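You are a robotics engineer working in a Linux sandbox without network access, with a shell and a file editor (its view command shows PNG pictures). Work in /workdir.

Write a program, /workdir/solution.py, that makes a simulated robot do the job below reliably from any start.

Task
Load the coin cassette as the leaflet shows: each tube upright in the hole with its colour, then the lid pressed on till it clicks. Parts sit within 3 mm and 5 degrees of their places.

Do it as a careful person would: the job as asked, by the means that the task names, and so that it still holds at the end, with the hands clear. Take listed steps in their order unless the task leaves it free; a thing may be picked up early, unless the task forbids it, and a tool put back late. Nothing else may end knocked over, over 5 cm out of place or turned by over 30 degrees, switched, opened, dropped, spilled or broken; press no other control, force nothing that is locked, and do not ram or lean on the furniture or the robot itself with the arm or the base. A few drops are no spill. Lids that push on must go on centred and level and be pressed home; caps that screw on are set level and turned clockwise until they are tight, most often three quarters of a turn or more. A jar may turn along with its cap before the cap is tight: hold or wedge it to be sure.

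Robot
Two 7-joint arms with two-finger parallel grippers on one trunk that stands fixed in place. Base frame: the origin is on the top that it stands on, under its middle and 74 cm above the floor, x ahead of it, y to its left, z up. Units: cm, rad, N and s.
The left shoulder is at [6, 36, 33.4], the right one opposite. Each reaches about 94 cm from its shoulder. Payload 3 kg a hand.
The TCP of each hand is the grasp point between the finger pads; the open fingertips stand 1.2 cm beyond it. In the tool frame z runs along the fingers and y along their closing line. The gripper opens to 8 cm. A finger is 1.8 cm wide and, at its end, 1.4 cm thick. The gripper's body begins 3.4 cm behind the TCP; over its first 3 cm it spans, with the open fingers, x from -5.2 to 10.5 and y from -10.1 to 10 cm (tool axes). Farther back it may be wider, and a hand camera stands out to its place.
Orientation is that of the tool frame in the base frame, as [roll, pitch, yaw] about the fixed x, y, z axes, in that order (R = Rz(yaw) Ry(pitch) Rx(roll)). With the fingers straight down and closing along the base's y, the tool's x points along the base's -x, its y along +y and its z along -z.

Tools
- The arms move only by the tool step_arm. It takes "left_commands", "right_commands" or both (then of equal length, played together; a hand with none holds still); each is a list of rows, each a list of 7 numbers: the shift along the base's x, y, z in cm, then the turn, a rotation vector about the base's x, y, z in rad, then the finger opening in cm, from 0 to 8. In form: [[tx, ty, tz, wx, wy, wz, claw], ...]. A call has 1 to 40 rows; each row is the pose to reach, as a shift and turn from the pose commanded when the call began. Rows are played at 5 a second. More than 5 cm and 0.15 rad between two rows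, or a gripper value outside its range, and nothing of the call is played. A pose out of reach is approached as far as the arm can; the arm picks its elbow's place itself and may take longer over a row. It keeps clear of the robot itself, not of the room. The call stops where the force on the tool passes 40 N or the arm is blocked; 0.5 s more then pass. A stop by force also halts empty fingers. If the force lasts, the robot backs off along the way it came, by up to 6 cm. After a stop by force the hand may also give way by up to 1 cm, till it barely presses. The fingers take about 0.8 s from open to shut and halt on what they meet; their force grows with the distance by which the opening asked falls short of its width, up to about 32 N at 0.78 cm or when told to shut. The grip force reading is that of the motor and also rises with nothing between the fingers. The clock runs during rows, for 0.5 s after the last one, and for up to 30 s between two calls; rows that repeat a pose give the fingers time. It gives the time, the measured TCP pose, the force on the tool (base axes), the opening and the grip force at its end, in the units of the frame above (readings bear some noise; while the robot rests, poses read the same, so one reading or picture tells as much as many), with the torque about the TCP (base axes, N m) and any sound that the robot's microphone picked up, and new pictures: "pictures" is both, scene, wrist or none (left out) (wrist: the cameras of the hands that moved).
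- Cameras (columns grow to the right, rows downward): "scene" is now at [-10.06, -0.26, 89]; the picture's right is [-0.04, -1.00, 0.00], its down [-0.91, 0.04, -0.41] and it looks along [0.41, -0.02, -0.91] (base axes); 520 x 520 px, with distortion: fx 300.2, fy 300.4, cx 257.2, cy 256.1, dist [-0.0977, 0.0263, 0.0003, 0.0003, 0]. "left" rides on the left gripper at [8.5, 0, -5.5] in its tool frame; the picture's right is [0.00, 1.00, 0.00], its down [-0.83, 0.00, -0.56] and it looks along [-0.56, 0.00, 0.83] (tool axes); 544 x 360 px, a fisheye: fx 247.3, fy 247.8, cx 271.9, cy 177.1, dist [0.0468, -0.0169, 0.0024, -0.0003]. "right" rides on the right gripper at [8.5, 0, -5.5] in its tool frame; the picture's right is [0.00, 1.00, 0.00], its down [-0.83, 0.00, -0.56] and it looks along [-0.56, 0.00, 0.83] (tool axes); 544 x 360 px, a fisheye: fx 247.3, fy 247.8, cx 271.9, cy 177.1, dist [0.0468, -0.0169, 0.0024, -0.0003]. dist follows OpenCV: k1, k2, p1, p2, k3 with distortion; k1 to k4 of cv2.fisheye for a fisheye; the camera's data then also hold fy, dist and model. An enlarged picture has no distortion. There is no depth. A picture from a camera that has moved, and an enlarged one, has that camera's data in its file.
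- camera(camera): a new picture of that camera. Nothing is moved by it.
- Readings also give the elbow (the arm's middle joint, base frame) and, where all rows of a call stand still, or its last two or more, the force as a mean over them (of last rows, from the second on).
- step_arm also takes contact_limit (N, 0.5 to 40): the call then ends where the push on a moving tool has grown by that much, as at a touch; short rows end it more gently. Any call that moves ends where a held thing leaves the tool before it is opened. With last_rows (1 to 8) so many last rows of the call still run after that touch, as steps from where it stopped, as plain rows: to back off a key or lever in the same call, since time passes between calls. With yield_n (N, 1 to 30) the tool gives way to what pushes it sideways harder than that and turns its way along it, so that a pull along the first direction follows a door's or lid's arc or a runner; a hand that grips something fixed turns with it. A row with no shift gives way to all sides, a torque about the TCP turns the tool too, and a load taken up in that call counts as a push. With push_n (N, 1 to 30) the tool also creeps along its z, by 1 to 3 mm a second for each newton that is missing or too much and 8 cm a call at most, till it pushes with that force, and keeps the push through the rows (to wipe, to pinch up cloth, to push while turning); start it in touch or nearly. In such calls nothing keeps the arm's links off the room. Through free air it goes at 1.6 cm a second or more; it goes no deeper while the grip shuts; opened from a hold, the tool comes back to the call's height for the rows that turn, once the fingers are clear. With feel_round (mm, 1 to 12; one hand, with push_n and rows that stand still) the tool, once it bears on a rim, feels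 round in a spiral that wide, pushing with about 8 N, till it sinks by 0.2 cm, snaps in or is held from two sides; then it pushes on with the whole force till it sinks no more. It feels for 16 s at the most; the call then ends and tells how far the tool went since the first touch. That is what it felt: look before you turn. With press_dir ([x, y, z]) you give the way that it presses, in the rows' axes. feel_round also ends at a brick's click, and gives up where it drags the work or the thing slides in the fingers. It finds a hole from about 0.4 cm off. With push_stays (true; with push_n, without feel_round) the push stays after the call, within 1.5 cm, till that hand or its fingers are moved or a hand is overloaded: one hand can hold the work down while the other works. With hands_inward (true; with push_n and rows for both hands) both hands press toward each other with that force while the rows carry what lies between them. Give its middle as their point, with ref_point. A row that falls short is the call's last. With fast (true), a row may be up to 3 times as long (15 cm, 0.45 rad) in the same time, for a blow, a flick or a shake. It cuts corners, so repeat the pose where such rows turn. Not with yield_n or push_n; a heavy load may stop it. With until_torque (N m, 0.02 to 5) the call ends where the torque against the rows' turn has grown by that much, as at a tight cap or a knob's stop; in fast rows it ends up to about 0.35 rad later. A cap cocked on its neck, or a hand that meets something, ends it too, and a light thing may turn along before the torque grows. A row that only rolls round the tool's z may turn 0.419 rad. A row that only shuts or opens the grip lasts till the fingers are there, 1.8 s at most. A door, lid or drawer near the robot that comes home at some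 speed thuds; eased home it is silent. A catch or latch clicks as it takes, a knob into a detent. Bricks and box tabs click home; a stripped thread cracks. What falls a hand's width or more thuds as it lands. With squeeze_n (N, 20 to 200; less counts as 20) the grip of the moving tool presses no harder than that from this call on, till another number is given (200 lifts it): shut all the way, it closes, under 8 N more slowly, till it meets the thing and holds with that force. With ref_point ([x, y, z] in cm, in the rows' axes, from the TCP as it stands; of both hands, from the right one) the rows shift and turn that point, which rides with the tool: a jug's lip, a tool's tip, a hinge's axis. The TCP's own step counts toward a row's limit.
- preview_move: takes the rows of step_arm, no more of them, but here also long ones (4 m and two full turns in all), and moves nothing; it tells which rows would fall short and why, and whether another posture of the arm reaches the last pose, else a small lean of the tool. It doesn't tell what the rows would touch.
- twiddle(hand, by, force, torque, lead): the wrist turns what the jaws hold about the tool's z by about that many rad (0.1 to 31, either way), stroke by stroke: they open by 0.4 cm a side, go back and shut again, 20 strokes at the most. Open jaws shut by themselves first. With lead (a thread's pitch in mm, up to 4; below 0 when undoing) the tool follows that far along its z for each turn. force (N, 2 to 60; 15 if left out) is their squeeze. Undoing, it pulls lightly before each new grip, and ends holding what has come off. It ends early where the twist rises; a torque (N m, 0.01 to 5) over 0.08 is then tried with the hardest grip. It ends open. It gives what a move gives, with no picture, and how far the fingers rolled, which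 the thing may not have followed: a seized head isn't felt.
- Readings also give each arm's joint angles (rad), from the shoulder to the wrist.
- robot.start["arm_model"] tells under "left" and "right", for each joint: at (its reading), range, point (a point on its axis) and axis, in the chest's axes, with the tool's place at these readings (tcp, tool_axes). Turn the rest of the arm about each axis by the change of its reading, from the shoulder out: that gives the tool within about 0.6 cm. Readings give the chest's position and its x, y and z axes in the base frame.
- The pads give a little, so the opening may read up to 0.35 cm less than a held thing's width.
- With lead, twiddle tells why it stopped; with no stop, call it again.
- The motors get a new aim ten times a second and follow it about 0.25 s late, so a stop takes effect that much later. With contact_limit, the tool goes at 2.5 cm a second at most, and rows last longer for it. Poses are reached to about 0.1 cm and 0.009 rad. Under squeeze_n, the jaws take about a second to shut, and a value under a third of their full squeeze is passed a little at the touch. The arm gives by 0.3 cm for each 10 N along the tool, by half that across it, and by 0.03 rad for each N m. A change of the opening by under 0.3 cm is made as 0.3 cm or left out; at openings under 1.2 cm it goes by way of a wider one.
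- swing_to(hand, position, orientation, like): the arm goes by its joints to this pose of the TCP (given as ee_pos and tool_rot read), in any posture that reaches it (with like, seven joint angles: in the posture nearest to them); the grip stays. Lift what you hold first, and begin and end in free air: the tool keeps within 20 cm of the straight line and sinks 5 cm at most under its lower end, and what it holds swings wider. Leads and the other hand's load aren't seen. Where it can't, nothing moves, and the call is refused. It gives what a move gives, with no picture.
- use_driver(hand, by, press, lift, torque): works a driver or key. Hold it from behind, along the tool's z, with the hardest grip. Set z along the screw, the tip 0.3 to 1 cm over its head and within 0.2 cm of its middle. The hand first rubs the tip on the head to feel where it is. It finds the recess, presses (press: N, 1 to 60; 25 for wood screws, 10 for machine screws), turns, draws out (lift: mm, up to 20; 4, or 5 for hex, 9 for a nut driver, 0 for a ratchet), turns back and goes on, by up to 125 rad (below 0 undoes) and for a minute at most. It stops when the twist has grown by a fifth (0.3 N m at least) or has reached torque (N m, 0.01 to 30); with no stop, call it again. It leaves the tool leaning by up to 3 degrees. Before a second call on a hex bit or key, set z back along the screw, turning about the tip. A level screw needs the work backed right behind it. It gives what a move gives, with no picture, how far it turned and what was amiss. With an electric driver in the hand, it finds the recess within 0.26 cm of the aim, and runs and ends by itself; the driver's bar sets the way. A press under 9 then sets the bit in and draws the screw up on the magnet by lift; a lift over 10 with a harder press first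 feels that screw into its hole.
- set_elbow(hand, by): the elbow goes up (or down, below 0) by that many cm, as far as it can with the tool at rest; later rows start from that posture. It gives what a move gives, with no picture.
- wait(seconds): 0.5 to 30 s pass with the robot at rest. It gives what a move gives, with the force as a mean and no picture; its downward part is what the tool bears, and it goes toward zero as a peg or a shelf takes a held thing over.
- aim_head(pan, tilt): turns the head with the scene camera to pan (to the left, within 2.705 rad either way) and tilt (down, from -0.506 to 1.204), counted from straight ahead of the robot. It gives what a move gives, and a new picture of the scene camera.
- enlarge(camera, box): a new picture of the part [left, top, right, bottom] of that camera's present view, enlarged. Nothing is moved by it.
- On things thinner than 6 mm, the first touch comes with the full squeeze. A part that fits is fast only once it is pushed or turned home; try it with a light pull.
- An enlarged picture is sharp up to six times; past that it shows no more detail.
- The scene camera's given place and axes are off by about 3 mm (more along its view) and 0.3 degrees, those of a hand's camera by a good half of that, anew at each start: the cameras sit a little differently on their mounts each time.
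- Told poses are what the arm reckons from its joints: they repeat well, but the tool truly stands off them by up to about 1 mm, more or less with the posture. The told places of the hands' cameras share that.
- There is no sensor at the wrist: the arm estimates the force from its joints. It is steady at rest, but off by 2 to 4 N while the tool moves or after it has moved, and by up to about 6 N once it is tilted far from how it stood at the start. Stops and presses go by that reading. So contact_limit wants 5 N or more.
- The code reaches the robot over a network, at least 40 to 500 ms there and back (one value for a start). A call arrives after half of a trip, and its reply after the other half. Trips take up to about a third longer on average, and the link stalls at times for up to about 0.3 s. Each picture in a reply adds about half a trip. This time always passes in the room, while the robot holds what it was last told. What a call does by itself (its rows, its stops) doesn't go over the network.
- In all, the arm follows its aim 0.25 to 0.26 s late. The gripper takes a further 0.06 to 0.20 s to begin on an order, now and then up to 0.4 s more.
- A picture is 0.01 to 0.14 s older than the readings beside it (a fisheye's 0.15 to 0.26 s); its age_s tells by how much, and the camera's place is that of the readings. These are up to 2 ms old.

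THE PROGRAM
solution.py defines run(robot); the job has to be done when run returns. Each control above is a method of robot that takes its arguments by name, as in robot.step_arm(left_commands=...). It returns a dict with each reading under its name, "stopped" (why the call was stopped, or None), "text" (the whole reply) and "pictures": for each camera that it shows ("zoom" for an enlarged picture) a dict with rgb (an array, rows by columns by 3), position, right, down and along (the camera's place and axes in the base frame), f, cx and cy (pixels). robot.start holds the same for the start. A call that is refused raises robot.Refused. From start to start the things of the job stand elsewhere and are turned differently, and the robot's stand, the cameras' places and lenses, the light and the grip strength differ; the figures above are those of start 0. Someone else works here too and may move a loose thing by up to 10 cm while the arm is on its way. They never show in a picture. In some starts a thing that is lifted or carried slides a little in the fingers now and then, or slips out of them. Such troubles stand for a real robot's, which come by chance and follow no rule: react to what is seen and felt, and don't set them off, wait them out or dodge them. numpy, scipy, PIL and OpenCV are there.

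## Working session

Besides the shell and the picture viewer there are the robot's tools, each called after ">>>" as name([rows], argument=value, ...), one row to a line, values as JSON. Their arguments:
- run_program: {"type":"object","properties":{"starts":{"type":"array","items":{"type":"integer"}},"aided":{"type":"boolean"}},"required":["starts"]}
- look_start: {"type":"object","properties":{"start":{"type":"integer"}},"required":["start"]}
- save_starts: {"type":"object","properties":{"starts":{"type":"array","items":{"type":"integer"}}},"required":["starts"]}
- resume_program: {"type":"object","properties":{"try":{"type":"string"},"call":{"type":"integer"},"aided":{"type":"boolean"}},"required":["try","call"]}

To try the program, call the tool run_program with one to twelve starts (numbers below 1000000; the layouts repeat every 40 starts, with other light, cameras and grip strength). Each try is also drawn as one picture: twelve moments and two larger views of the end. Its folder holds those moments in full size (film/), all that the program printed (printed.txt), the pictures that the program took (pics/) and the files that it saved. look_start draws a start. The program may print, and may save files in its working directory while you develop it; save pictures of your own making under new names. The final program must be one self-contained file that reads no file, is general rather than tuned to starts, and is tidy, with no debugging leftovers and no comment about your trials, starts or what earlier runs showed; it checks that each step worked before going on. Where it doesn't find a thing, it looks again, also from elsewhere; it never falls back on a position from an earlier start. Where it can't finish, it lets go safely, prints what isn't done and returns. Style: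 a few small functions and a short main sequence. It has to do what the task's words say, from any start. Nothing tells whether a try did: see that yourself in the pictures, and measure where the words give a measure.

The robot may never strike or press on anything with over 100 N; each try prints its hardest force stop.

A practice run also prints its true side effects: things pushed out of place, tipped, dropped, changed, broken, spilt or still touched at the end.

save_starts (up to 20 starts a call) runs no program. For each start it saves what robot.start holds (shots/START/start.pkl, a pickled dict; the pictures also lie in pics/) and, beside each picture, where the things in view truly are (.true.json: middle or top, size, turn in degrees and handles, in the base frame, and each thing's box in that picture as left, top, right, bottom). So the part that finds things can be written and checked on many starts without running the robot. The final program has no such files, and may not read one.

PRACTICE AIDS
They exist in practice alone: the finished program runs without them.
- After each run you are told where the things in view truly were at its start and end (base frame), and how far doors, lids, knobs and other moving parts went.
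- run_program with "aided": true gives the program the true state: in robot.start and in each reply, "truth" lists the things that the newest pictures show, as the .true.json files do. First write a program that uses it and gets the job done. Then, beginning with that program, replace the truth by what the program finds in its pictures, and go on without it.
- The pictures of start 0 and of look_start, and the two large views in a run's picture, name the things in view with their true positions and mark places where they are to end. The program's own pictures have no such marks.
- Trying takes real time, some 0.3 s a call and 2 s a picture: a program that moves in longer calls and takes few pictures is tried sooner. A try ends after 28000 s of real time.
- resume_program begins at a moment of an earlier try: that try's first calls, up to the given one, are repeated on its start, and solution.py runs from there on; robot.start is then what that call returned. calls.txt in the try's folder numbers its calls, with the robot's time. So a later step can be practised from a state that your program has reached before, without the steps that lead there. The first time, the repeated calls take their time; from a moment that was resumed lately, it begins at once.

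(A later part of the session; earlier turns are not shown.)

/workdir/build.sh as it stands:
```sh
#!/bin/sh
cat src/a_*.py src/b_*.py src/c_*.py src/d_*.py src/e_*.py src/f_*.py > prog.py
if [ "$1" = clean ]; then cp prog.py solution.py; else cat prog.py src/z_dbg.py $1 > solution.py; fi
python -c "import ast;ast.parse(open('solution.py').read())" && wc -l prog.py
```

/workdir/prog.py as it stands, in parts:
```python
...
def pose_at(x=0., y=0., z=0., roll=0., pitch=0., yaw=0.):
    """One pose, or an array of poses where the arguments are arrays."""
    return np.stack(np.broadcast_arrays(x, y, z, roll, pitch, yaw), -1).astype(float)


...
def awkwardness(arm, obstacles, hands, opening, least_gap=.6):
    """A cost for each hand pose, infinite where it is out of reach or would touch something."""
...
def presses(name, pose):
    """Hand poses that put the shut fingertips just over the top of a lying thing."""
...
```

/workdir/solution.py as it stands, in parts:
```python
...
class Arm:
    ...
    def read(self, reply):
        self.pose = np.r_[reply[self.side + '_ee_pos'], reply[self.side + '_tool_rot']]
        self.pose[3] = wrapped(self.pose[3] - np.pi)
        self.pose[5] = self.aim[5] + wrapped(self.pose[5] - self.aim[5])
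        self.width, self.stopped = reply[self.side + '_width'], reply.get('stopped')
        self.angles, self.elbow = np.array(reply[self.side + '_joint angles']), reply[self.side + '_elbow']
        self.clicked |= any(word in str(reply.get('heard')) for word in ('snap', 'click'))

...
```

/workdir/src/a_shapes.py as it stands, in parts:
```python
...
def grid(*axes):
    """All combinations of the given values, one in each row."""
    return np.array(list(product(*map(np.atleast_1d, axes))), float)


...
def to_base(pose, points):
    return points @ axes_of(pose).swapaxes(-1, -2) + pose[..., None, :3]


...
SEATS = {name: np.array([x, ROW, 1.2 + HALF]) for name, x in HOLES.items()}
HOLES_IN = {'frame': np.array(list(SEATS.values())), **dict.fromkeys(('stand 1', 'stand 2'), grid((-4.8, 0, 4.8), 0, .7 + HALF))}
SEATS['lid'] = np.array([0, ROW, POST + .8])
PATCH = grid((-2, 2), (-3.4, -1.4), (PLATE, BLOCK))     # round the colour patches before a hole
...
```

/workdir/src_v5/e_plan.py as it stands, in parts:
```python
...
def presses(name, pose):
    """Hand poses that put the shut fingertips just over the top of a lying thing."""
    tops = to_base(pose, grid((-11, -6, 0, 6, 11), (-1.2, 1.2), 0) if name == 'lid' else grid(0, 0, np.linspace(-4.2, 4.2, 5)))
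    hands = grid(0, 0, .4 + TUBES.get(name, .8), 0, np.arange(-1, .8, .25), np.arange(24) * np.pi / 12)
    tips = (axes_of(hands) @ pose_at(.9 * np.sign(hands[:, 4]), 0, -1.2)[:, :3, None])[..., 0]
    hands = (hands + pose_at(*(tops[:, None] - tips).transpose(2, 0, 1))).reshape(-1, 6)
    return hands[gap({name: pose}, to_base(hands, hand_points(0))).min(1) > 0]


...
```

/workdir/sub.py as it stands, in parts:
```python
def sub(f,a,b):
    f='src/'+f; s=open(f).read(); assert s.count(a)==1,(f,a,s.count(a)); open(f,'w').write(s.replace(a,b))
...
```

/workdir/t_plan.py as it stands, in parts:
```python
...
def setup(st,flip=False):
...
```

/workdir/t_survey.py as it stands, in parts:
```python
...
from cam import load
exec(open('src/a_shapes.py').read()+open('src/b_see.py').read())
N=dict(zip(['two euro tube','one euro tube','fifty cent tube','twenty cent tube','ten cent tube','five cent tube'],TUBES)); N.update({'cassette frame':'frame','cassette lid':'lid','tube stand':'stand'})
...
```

```bash
cd /workdir && export OMP_NUM_THREADS=1; cat > t_odd.py <<'EOF'
from t_plan import *
import traceback
arms,sc=setup(2)
try: print(awkwardness(arms[0],sc.things,np.zeros((0,6)),0))
except Exception: traceback.print_exc(limit=1)
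rng=np.random.default_rng(0)
for n in ('purple','lid'):
    print(n,min(len(presses(n,pose_at(30,0,z,0,p,1))) for z in np.arange(.5,6,.25) for p in np.arange(0,1.7,.1)))
EOF
python t_odd.py; python -m pyflakes prog.py 2>&1 | head; awk 'length>125{print FILENAME": "FNR": "length}' prog.py; grep -n '#' prog.py | cut -c1-170
```

```text
[]
purple 192
lid 0
python3.13: No module named pyflakes
prog.py: 100: 129
prog.py: 902: 127
16:# ---------------------------------------------------------------- geometry
91:# ---------------------------------------------------------------- the things
93:# Tube radii, in the order of the leaflet and of the holes. A tube's z points to its coin.
95:HALF = 5.25                                     # half the length of a tube
97:ROW, PIN = .4, 12.3                             # y of the holes and x of the pins in the frame
102:PATCH = grid((-2, 2), (-3.4, -1.4), (PLATE, BLOCK))     # round the colour patches before a hole
103:LEAN = .5                                       # of the leaflet, per cm of height
111:    margin=[box((-12, 4), 4, (15, 100))],       # round the pole, which a pressing arm does not avoid by itself
123:# Hue in degrees, saturation and brightness, each from and to, with the mat as white balance.
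148:# How things look: groups of points, each with a colour that speaks for or against.
149:# Where a group comes in bands, the best point of each band counts.
172:# The edges by which the frame and the lid are measured.
253:# ---------------------------------------------------------------- seeing
348:    if name == 'frame':                         # the tubes may hide its own colour
412:# ---------------------------------------------------------------- an arm
414:STRETCHED = .8                                  # the elbow's angle, under which it is not to go
415:SIDEWAYS = -1.1                                 # the first joint's angle that points an arm away from the table
416:CHANCE = np.random.default_rng(1)               # so that a second attempt differs from the first
488:        no_flip = np.maximum(1.4 - abs(angles[:, 4]), angles[:, 5] - .45)   # a straight wrist may bend the other way
587:# ---------------------------------------------------------------- the table
591:# Name, turns to try and least score. The leaflet shows pictures of the frame, so it claims its place first.
618:        # The coins make red look partly orange, and orange partly yellow, so red claims its place first.
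695:# ---------------------------------------------------------------- planning
697:LOOK_HEIGHT = 14                                # of the TCP over a thing, before it is grasped
698:LEVELS = np.array([8, 12, 15, 18, 23, 32, 41])  # at which the TCP may travel
699:HUBS = grid((22, 32, 44), (-40, -24, -8, 8, 24, 40))        # by way of which it may travel
701:SEAT, STAND, LAY, DRAG = range(4)              # the kinds of move, the most direct first
982:# ---------------------------------------------------------------- the steps
984:PATIENCE = 14                                   # attempts for each thing
985:HANDOVER = pose_at(35, 0, 26, yaw=np.pi)        # between the arms and over all that is on the table
```

```bash
cd /workdir && cat > e.py <<'EOF'
from sub import *
sub('a_shapes.py', """HOLES_IN = {'frame': np.array(list(SEATS.values())), **dict.fromkeys(""", """HOLES_IN = {'frame': np.array(list(SEATS.values())),
            **dict.fromkeys(""")
sub('e_plan.py', """    tops = to_base(pose, grid((-11, -6, 0, 6, 11), (-1.2, 1.2), 0) if name == 'lid' else grid(0, 0, np.linspace(-4.2, 4.2, 5)))
""", """    spots = grid((-11, -6, 0, 6, 11), (-1.2, 1.2), 0) if name == 'lid' else grid(0, 0, np.linspace(-4.2, 4.2, 5))
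    tops = to_base(pose, spots)
""")
sub('e_plan.py', "range(4)              #", "range(4)               #")
EOF
python e.py && ./build.sh clean && cp -r src src_v6 && python - <<'EOF'
import ast,re
s=open('/workdir/solution.py').read(); t=ast.parse(s)
names=[n.name for n in ast.walk(t) if isinstance(n,(ast.FunctionDef,ast.ClassDef))]+[x.id for n in t.body if isinstance(n,ast.Assign) for k in n.targets for x in ast.walk(k) if isinstance(x,ast.Name)]+[a.name for n in t.body if isinstance(n,ast.ImportFrom) for a in n.names]
print('unused:',[n for n in names if len(re.findall(r'\b'+n+r'\b',s))<2])
print(sorted(((n.end_lineno-n.lineno+1,n.name) for n in ast.walk(t) if isinstance(n,ast.FunctionDef)),reverse=True)[:6])
print(re.findall(r'open\(|pickle|truth|sleep',s))
EOF
```

```text
1238 prog.py
unused: ['run']
[(23, 'grasps'), (22, 'clear_routes'), (21, 'approach'), (20, 'turn_over'), (20, 'fit_edges'), (19, 'strokes')]
[]
```

>>> run_program(starts=[30,31,32,33,34])

```text
start 30: the program ran to its end; ended at 1090 s after 496 calls; force stops 0; side effects: none; picture: runs/044_start30/film.png
truly, at the start (base frame, cm): cassette frame middle [34.9, -8.9, 6.4], turned -92.0 degrees; two euro tube middle [47.3, -11.3, 5.3], turned -70.0 degrees; one euro tube middle [40.6, 8.9, 5.3], turned 80.0 degrees; fifty cent tube middle [25.7, -36.0, 5.3], turned 45.0 degrees; twenty cent tube middle [32.3, 16.0, 6.0], turned -35.0 degrees; ten cent tube middle [44.5, -29.0, 6.0], turned -122.0 degrees; five cent tube middle [30.1, 20.2, 6.0], turned -46.0 degrees; cassette lid middle [18.6, -15.0, 0.8], turned -106.0 degrees; leaflet middle [61.7, -7.4, 13.3], turned -92.0 degrees; tube stand middle [42.6, -33.4, 1.4], turned -113.0 degrees; tube stand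 middle [30.1, 20.2, 1.4], turned -63.0 degrees
truly, at the end (base frame, cm): cassette frame middle [34.9, -8.9, 6.4], turned -92.0 degrees; two euro tube middle [35.5, 0.6, 6.5], turned 18.0 degrees; one euro tube middle [35.4, -3.2, 6.5], turned -98.0 degrees; fifty cent tube middle [35.3, -7.0, 6.5], turned 107.0 degrees; twenty cent tube middle [35.2, -10.8, 6.5], turned -64.0 degrees; ten cent tube middle [35.1, -14.6, 6.5], turned -162.0 degrees; five cent tube middle [35.0, -18.4, 6.5], turned 13.0 degrees; cassette lid middle [35.3, -8.9, 12.7], turned -92.0 degrees
stopped in row 9 (right hand): the held thing left the tool; the commanded pose is now the measured one
stopped in row 7 (right hand): the held thing left the tool; the commanded pose is now the measured one
done

start 31: the program ran to its end; ended at 1913 s after 822 calls; force stops 0; side effects: none; picture: runs/044_start31/film.png
truly, at the start (base frame, cm): cassette frame middle [30.0, -12.6, 6.4], turned -84.0 degrees; two euro tube middle [16.5, -29.7, 5.3], turned 136.0 degrees; one euro tube middle [21.5, 29.8, 1.3], turned -18.0 degrees; twenty cent tube middle [18.4, 9.5, 6.0], turned -80.0 degrees; ten cent tube middle [27.8, -38.2, 6.0], turned -119.0 degrees; five cent tube middle [19.9, 14.1, 6.0], turned -91.0 degrees; cassette lid middle [3.6, -14.6, 0.8], turned -27.0 degrees; leaflet middle [53.0, -15.5, 13.3], turned -92.0 degrees; masking tape middle [55.8, -63.0, 1.3], turned -90.0 degrees; tube stand middle [19.9, 14.1, 1.4], turned -108.0 degrees
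truly, at the end (base frame, cm): cassette frame middle [30.0, -12.6, 6.4], turned -84.0 degrees; two euro tube middle [29.4, -3.1, 6.5], turned -16.0 degrees; one euro tube middle [29.7, -6.9, 6.5], turned -125.0 degrees; fifty cent tube middle [30.1, -10.6, 6.5], turned -103.0 degrees; twenty cent tube middle [30.6, -14.4, 6.5], turned 121.0 degrees; ten cent tube middle [31.0, -18.2, 6.5], turned -72.0 degrees; five cent tube middle [31.4, -22.0, 6.5], turned -16.0 degrees; cassette lid middle [3.6, -14.6, 0.8], turned -27.0 degrees
lid: no way to reach it
lid: no way to reach it
lid: no way to reach it
lid: no way to reach it
lid: no way to reach it
lid: no way to reach it
lid: no way to reach it
lid: no way to reach it
lid: no way to reach it
lid: no way to reach it
lid: no way to reach it
lid: no way to reach it
lid: no way to reach it
lid: no way to reach it
lid: no way to reach it
not done: lid

start 32: the program ran to its end; ended at 1270 s after 601 calls; force stops 0; side effects: none; picture: runs/044_start32/film.png
truly, at the start (base frame, cm): cassette frame middle [35.1, -9.0, 6.4], turned -90.0 degrees; two euro tube middle [24.1, -43.5, 5.3], turned 177.0 degrees; one euro tube middle [44.9, -1.2, 5.3], turned -27.0 degrees; fifty cent tube middle [17.7, -29.2, 5.3], turned -61.0 degrees; twenty cent tube middle [29.8, 14.1, 6.0], turned -72.0 degrees; ten cent tube middle [32.9, -30.5, 6.0], turned -64.0 degrees; five cent tube middle [30.7, 18.8, 6.0], turned -83.0 degrees; cassette lid middle [20.7, -8.4, 0.8], turned 107.0 degrees; leaflet middle [60.7, -19.0, 13.3], turned -83.0 degrees; tube stand middle [35.6, -34.4, 1.4], turned -55.0 degrees; tube stand middle [30.7, 18.8, 1.4], turned -100.0 degrees
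truly, at the end (base frame, cm): cassette frame middle [35.1, -9.0, 6.4], turned -90.0 degrees; two euro tube middle [35.5, 0.4, 6.5], turned -80.0 degrees; one euro tube middle [35.5, -3.4, 6.5], turned 36.0 degrees; fifty cent tube middle [35.4, -7.1, 6.5], turned 7.0 degrees; twenty cent tube middle [35.5, -11.0, 6.5], turned -66.0 degrees; ten cent tube middle [35.4, -14.7, 6.5], turned 94.0 degrees; five cent tube middle [35.4, -18.5, 6.5], turned 26.0 degrees; cassette lid middle [35.5, -9.0, 12.7], turned -90.0 degrees
stopped in row 15 (right hand): the held thing left the tool; the commanded pose is now the measured one
stopped in row 6 (right hand): the held thing left the tool; the commanded pose is now the measured one
stopped in row 4 (left hand): the held thing left the tool; the commanded pose is now the measured one
done

start 33: the program ran to its end; ended at 1659 s after 850 calls; force stops 0; side effects: none; picture: runs/044_start33/film.png
truly, at the start (base frame, cm): cassette frame middle [33.4, -9.6, 6.4], turned -96.0 degrees; two euro tube middle [14.4, -18.4, 5.3], turned 87.0 degrees; one euro tube middle [29.4, 28.3, 5.3], turned 163.0 degrees; fifty cent tube middle [46.6, -43.7, 5.3], turned 159.0 degrees; twenty cent tube middle [19.1, 13.7, 6.0], turned -57.0 degrees; ten cent tube middle [23.8, -31.9, 6.0], turned -82.0 degrees; five cent tube middle [18.6, 18.5, 6.0], turned -68.0 degrees; cassette lid middle [21.6, -9.6, 0.8], turned -90.0 degrees; leaflet middle [51.8, -2.2, 13.3], turned -90.0 degrees
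truly, at the end (base frame, cm): cassette frame middle [33.4, -9.6, 6.4], turned -96.0 degrees; two euro tube middle [34.7, -0.2, 6.5], turned 78.0 degrees; one euro tube middle [34.3, -3.9, 6.5], turned 14.0 degrees; fifty cent tube middle [33.9, -7.8, 6.5], turned -123.0 degrees; twenty cent tube middle [33.6, -11.5, 6.5], turned -59.0 degrees; ten cent tube middle [33.2, -15.3, 6.5], turned -106.0 degrees; five cent tube middle [32.8, -19.1, 6.5], turned -141.0 degrees; cassette lid middle [33.8, -9.6, 12.7], turned 84.0 degrees
stopped in row 18 (right hand): the held thing left the tool; the commanded pose is now the measured one
stopped in row 6 (left hand): the held thing left the tool; the commanded pose is now the measured one
stopped in row 10 (left hand): the held thing left the tool; the commanded pose is now the measured one
stopped in row 10 (left hand): the held thing left the tool; the commanded pose is now the measured one
stopped in row 5 (left hand): the held thing left the tool; the commanded pose is now the measured one
stopped in row 5 (right hand): the held thing left the tool; the commanded pose is now the measured one
done

start 34: the program ran to its end; ended at 1033 s after 485 calls; force stops 0; side effects: none; picture: runs/044_start34/film.png
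truly, at the start (base frame, cm): cassette frame middle [32.0, -5.0, 6.4], turned -174.0 degrees; two euro tube middle [41.9, -14.5, 5.3], turned 87.0 degrees; one euro tube middle [34.4, 26.5, 5.3], turned -72.0 degrees; fifty cent tube middle [36.3, -56.3, 5.3], turned -110.0 degrees; twenty cent tube middle [33.0, 5.6, 6.0], turned -62.0 degrees; ten cent tube middle [41.9, -37.2, 6.0], turned -121.0 degrees; five cent tube middle [33.0, 10.4, 6.0], turned -73.0 degrees; cassette lid middle [22.6, -29.3, 0.8], turned -110.0 degrees; leaflet middle [59.6, -12.5, 13.3], turned -87.0 degrees; tube stand middle [33.0, 10.4, 1.4], turned -90.0 degrees
truly, at the end (base frame, cm): cassette frame middle [32.0, -5.0, 6.4], turned -174.0 degrees; two euro tube middle [41.5, -4.4, 6.5], turned 37.0 degrees; one euro tube middle [37.7, -4.8, 6.5], turned -126.0 degrees; fifty cent tube middle [33.9, -5.2, 6.5], turned 107.0 degrees; twenty cent tube middle [30.1, -5.6, 6.5], turned 35.0 degrees; ten cent tube middle [26.4, -6.0, 6.5], turned -84.0 degrees; five cent tube middle [22.6, -6.4, 6.5], turned 47.0 degrees; cassette lid middle [32.0, -5.4, 12.7], turned 6.0 degrees
stopped in row 6 (right hand): the held thing left the tool; the commanded pose is now the measured one
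stopped in row 23 (right hand): the held thing left the tool; the commanded pose is now the measured one
lid: something is in the way of the fingers
done
```

View /workdir/runs/044_start31/film.png

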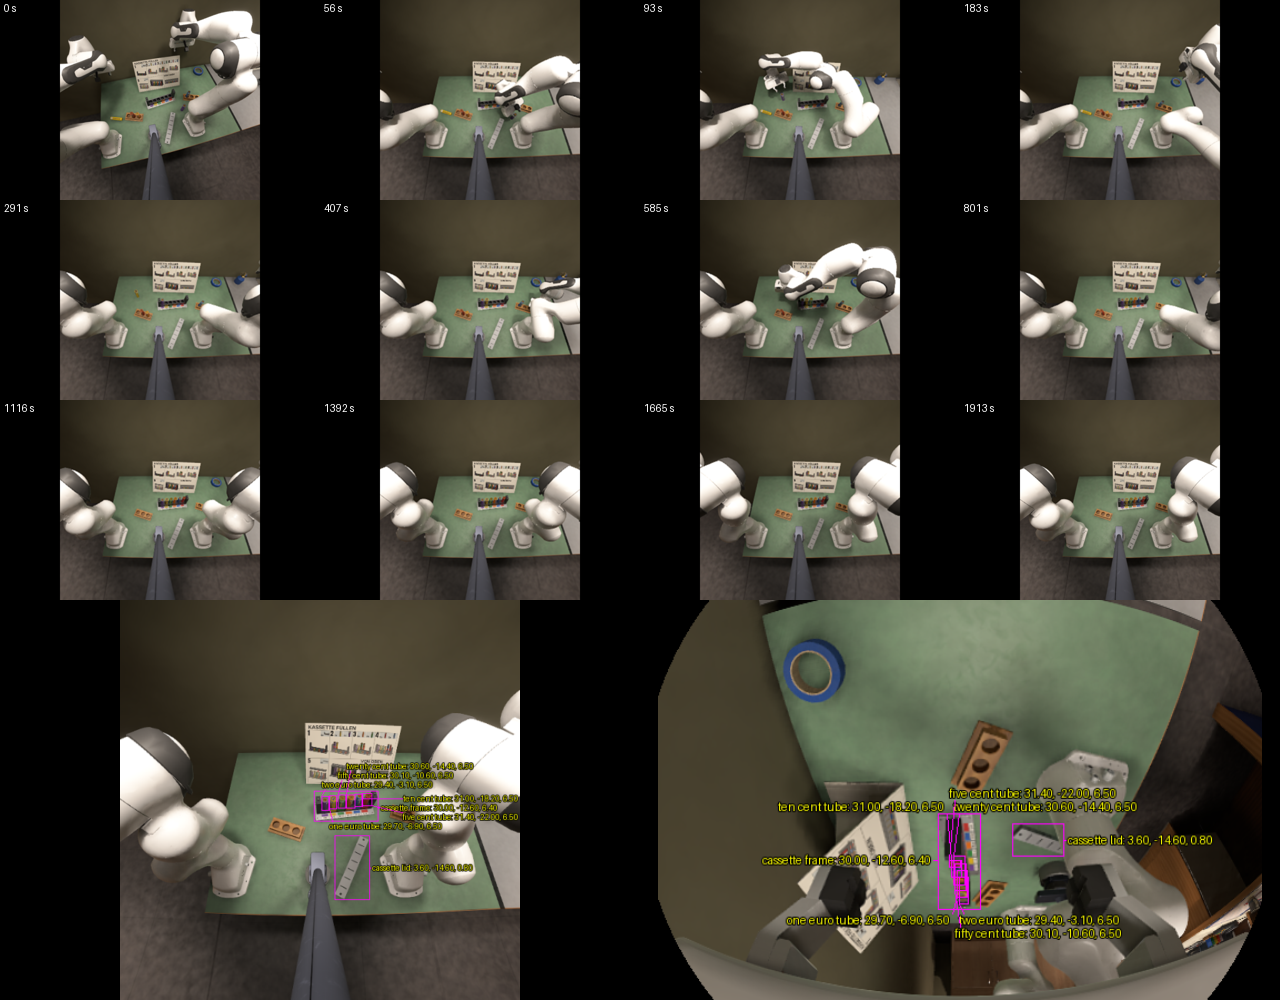

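```bash
cd /workdir; ls runs/044_start31 runs/044_start31/pics | tail -30; awk '{print $4}' runs/044_start31/calls.txt | uniq -c | tail -22; cat t_mc.py | head -60
```

```text
839_zoom.json
839_zoom.png
840_zoom.json
840_zoom.png
841_zoom.json
841_zoom.png
843_left.json
843_left.png
845_left.json
845_left.png
848_right.json
848_right.png
850_right.json
850_right.png
866_zoom.json
866_zoom.png
867_zoom.json
867_zoom.png
868_zoom.json
868_zoom.png
869_zoom.json
869_zoom.png
871_left.json
871_left.png
873_left.json
873_left.png
876_right.json
876_right.png
878_right.json
878_right.png
     13 preview_move
      4 enlarge
      1 step_arm
      1 camera
      1 step_arm
      1 camera
      2 step_arm
      1 camera
      1 step_arm
      1 camera
      1 step_arm
     13 preview_move
      4 enlarge
      1 step_arm
      1 camera
      1 step_arm
      1 camera
      2 step_arm
      1 camera
      1 step_arm
      1 camera
      1 step_arm
from t_plan import *
def sample(seed):
    rng=np.random.default_rng(seed); st=int(rng.choice(sorted(C))); arms,sc=setup(st); names=list(SEATS); k=rng.integers(7); n=names[k]
    if any(x not in sc.things for x in names): return sample(seed+100000)
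    for m in names[:k]: sc.things[m]=seat_of(m,sc.things['frame']); sc.seated.append(m)
    look=to_base(sc.things['frame'],(SEATS[n]-(0,8,0))[None])[0]
    for _ in range(1000):
        u=min(1,rng.random()*1.3); p=sc.things[n][:2]*(1-u)+look[:2]*u+rng.normal(size=2)*(3 if n=='lid' else 7)
        yaw=rng.random()*6.28 if n!='lid' else sc.things[n][5]+u*wrapped(sc.things['frame'][5]-sc.things[n][5],np.pi)+rng.normal()*.2
        pose=laid_flat(n,pose_at(*p,0,0,np.pi/2,yaw)); o=to_base(pose,hull(n))
        if gap(without(sc.things,n,'table'),o).min()>-.05 and p[0]>0: sc.things[n]=pose; return st,arms,sc,n
if __name__=='__main__':
    for seed in (range(int(sys.argv[1]),int(sys.argv[2])) if len(sys.argv)==3 and int(sys.argv[2])-int(sys.argv[1])>5 else map(int,sys.argv[1:])):
        st,arms,sc,n=sample(seed); T=time.time(); loc=to_local(sc.things['frame'],sc.things[n][None,:3])[0]; a=np.degrees(wrapped(sc.things[n][5]-sc.things['frame'][5],np.pi))
        print(seed,st,f'({loc[0]:.0f},{loc[1]:.0f},{a:.0f}d)',solve_one(arms,sc,n),f'{time.time()-T:.0f}s',flush=True)
```

```bash
cd /workdir && awk '{print $1,$4}' runs/044_start31/calls.txt | uniq -f1 -c | awk '$2>370 && $2<440' | tr '\n' ';'; cat > /tmp/pat.py <<'EOF'
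PATIENCE = 1
EOF
./build.sh /tmp/pat.py
```

```text
      3 375 step_arm;      1 378 set_elbow;      1 379 enlarge;      1 380 preview_move;      3 381 step_arm;      1 384 preview_move;      4 385 step_arm;      2 389 enlarge;      7 391 step_arm;      1 398 preview_move;      3 399 step_arm;      1 402 set_elbow;      5 403 swing_to;      4 408 enlarge;     15 412 preview_move;      4 427 enlarge;      1 431 step_arm;      1 432 camera;      1 433 step_arm;      1 434 camera;      2 435 step_arm;      1 437 camera;      1 438 step_arm;      1 439 camera;1238 prog.py
```

>>> resume_program(try="044_start31", call=407)

```text
start 31: the program ran to its end; ended at 1017 s after 65 calls; force stops 0; side effects: none; picture: runs/045_start31/film.png
truly, at the start (base frame, cm): cassette frame middle [30.0, -12.6, 6.4], turned -84.0 degrees; two euro tube middle [16.5, -29.7, 5.3], turned 136.0 degrees; one euro tube middle [21.5, 29.8, 1.3], turned -18.0 degrees; twenty cent tube middle [18.4, 9.5, 6.0], turned -80.0 degrees; ten cent tube middle [27.8, -38.2, 6.0], turned -119.0 degrees; five cent tube middle [19.9, 14.1, 6.0], turned -91.0 degrees; cassette lid middle [3.6, -14.6, 0.8], turned -27.0 degrees; leaflet middle [53.0, -15.5, 13.3], turned -92.0 degrees; masking tape middle [55.8, -63.0, 1.3], turned -90.0 degrees; tube stand middle [19.9, 14.1, 1.4], turned -108.0 degrees
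truly, at the end (base frame, cm): cassette frame middle [30.0, -12.6, 6.4], turned -84.0 degrees; two euro tube middle [29.4, -3.1, 6.5], turned -16.0 degrees; one euro tube middle [29.7, -6.9, 6.5], turned -125.0 degrees; fifty cent tube middle [30.1, -10.6, 6.5], turned -103.0 degrees; twenty cent tube middle [30.6, -14.4, 6.5], turned 121.0 degrees; ten cent tube middle [31.0, -18.2, 6.5], turned -72.0 degrees; five cent tube middle [31.4, -22.0, 6.5], turned -16.0 degrees; cassette lid middle [3.6, -14.6, 0.8], turned -27.0 degrees
lid: no way to reach it
lid: no way to reach it
not done: lid
```

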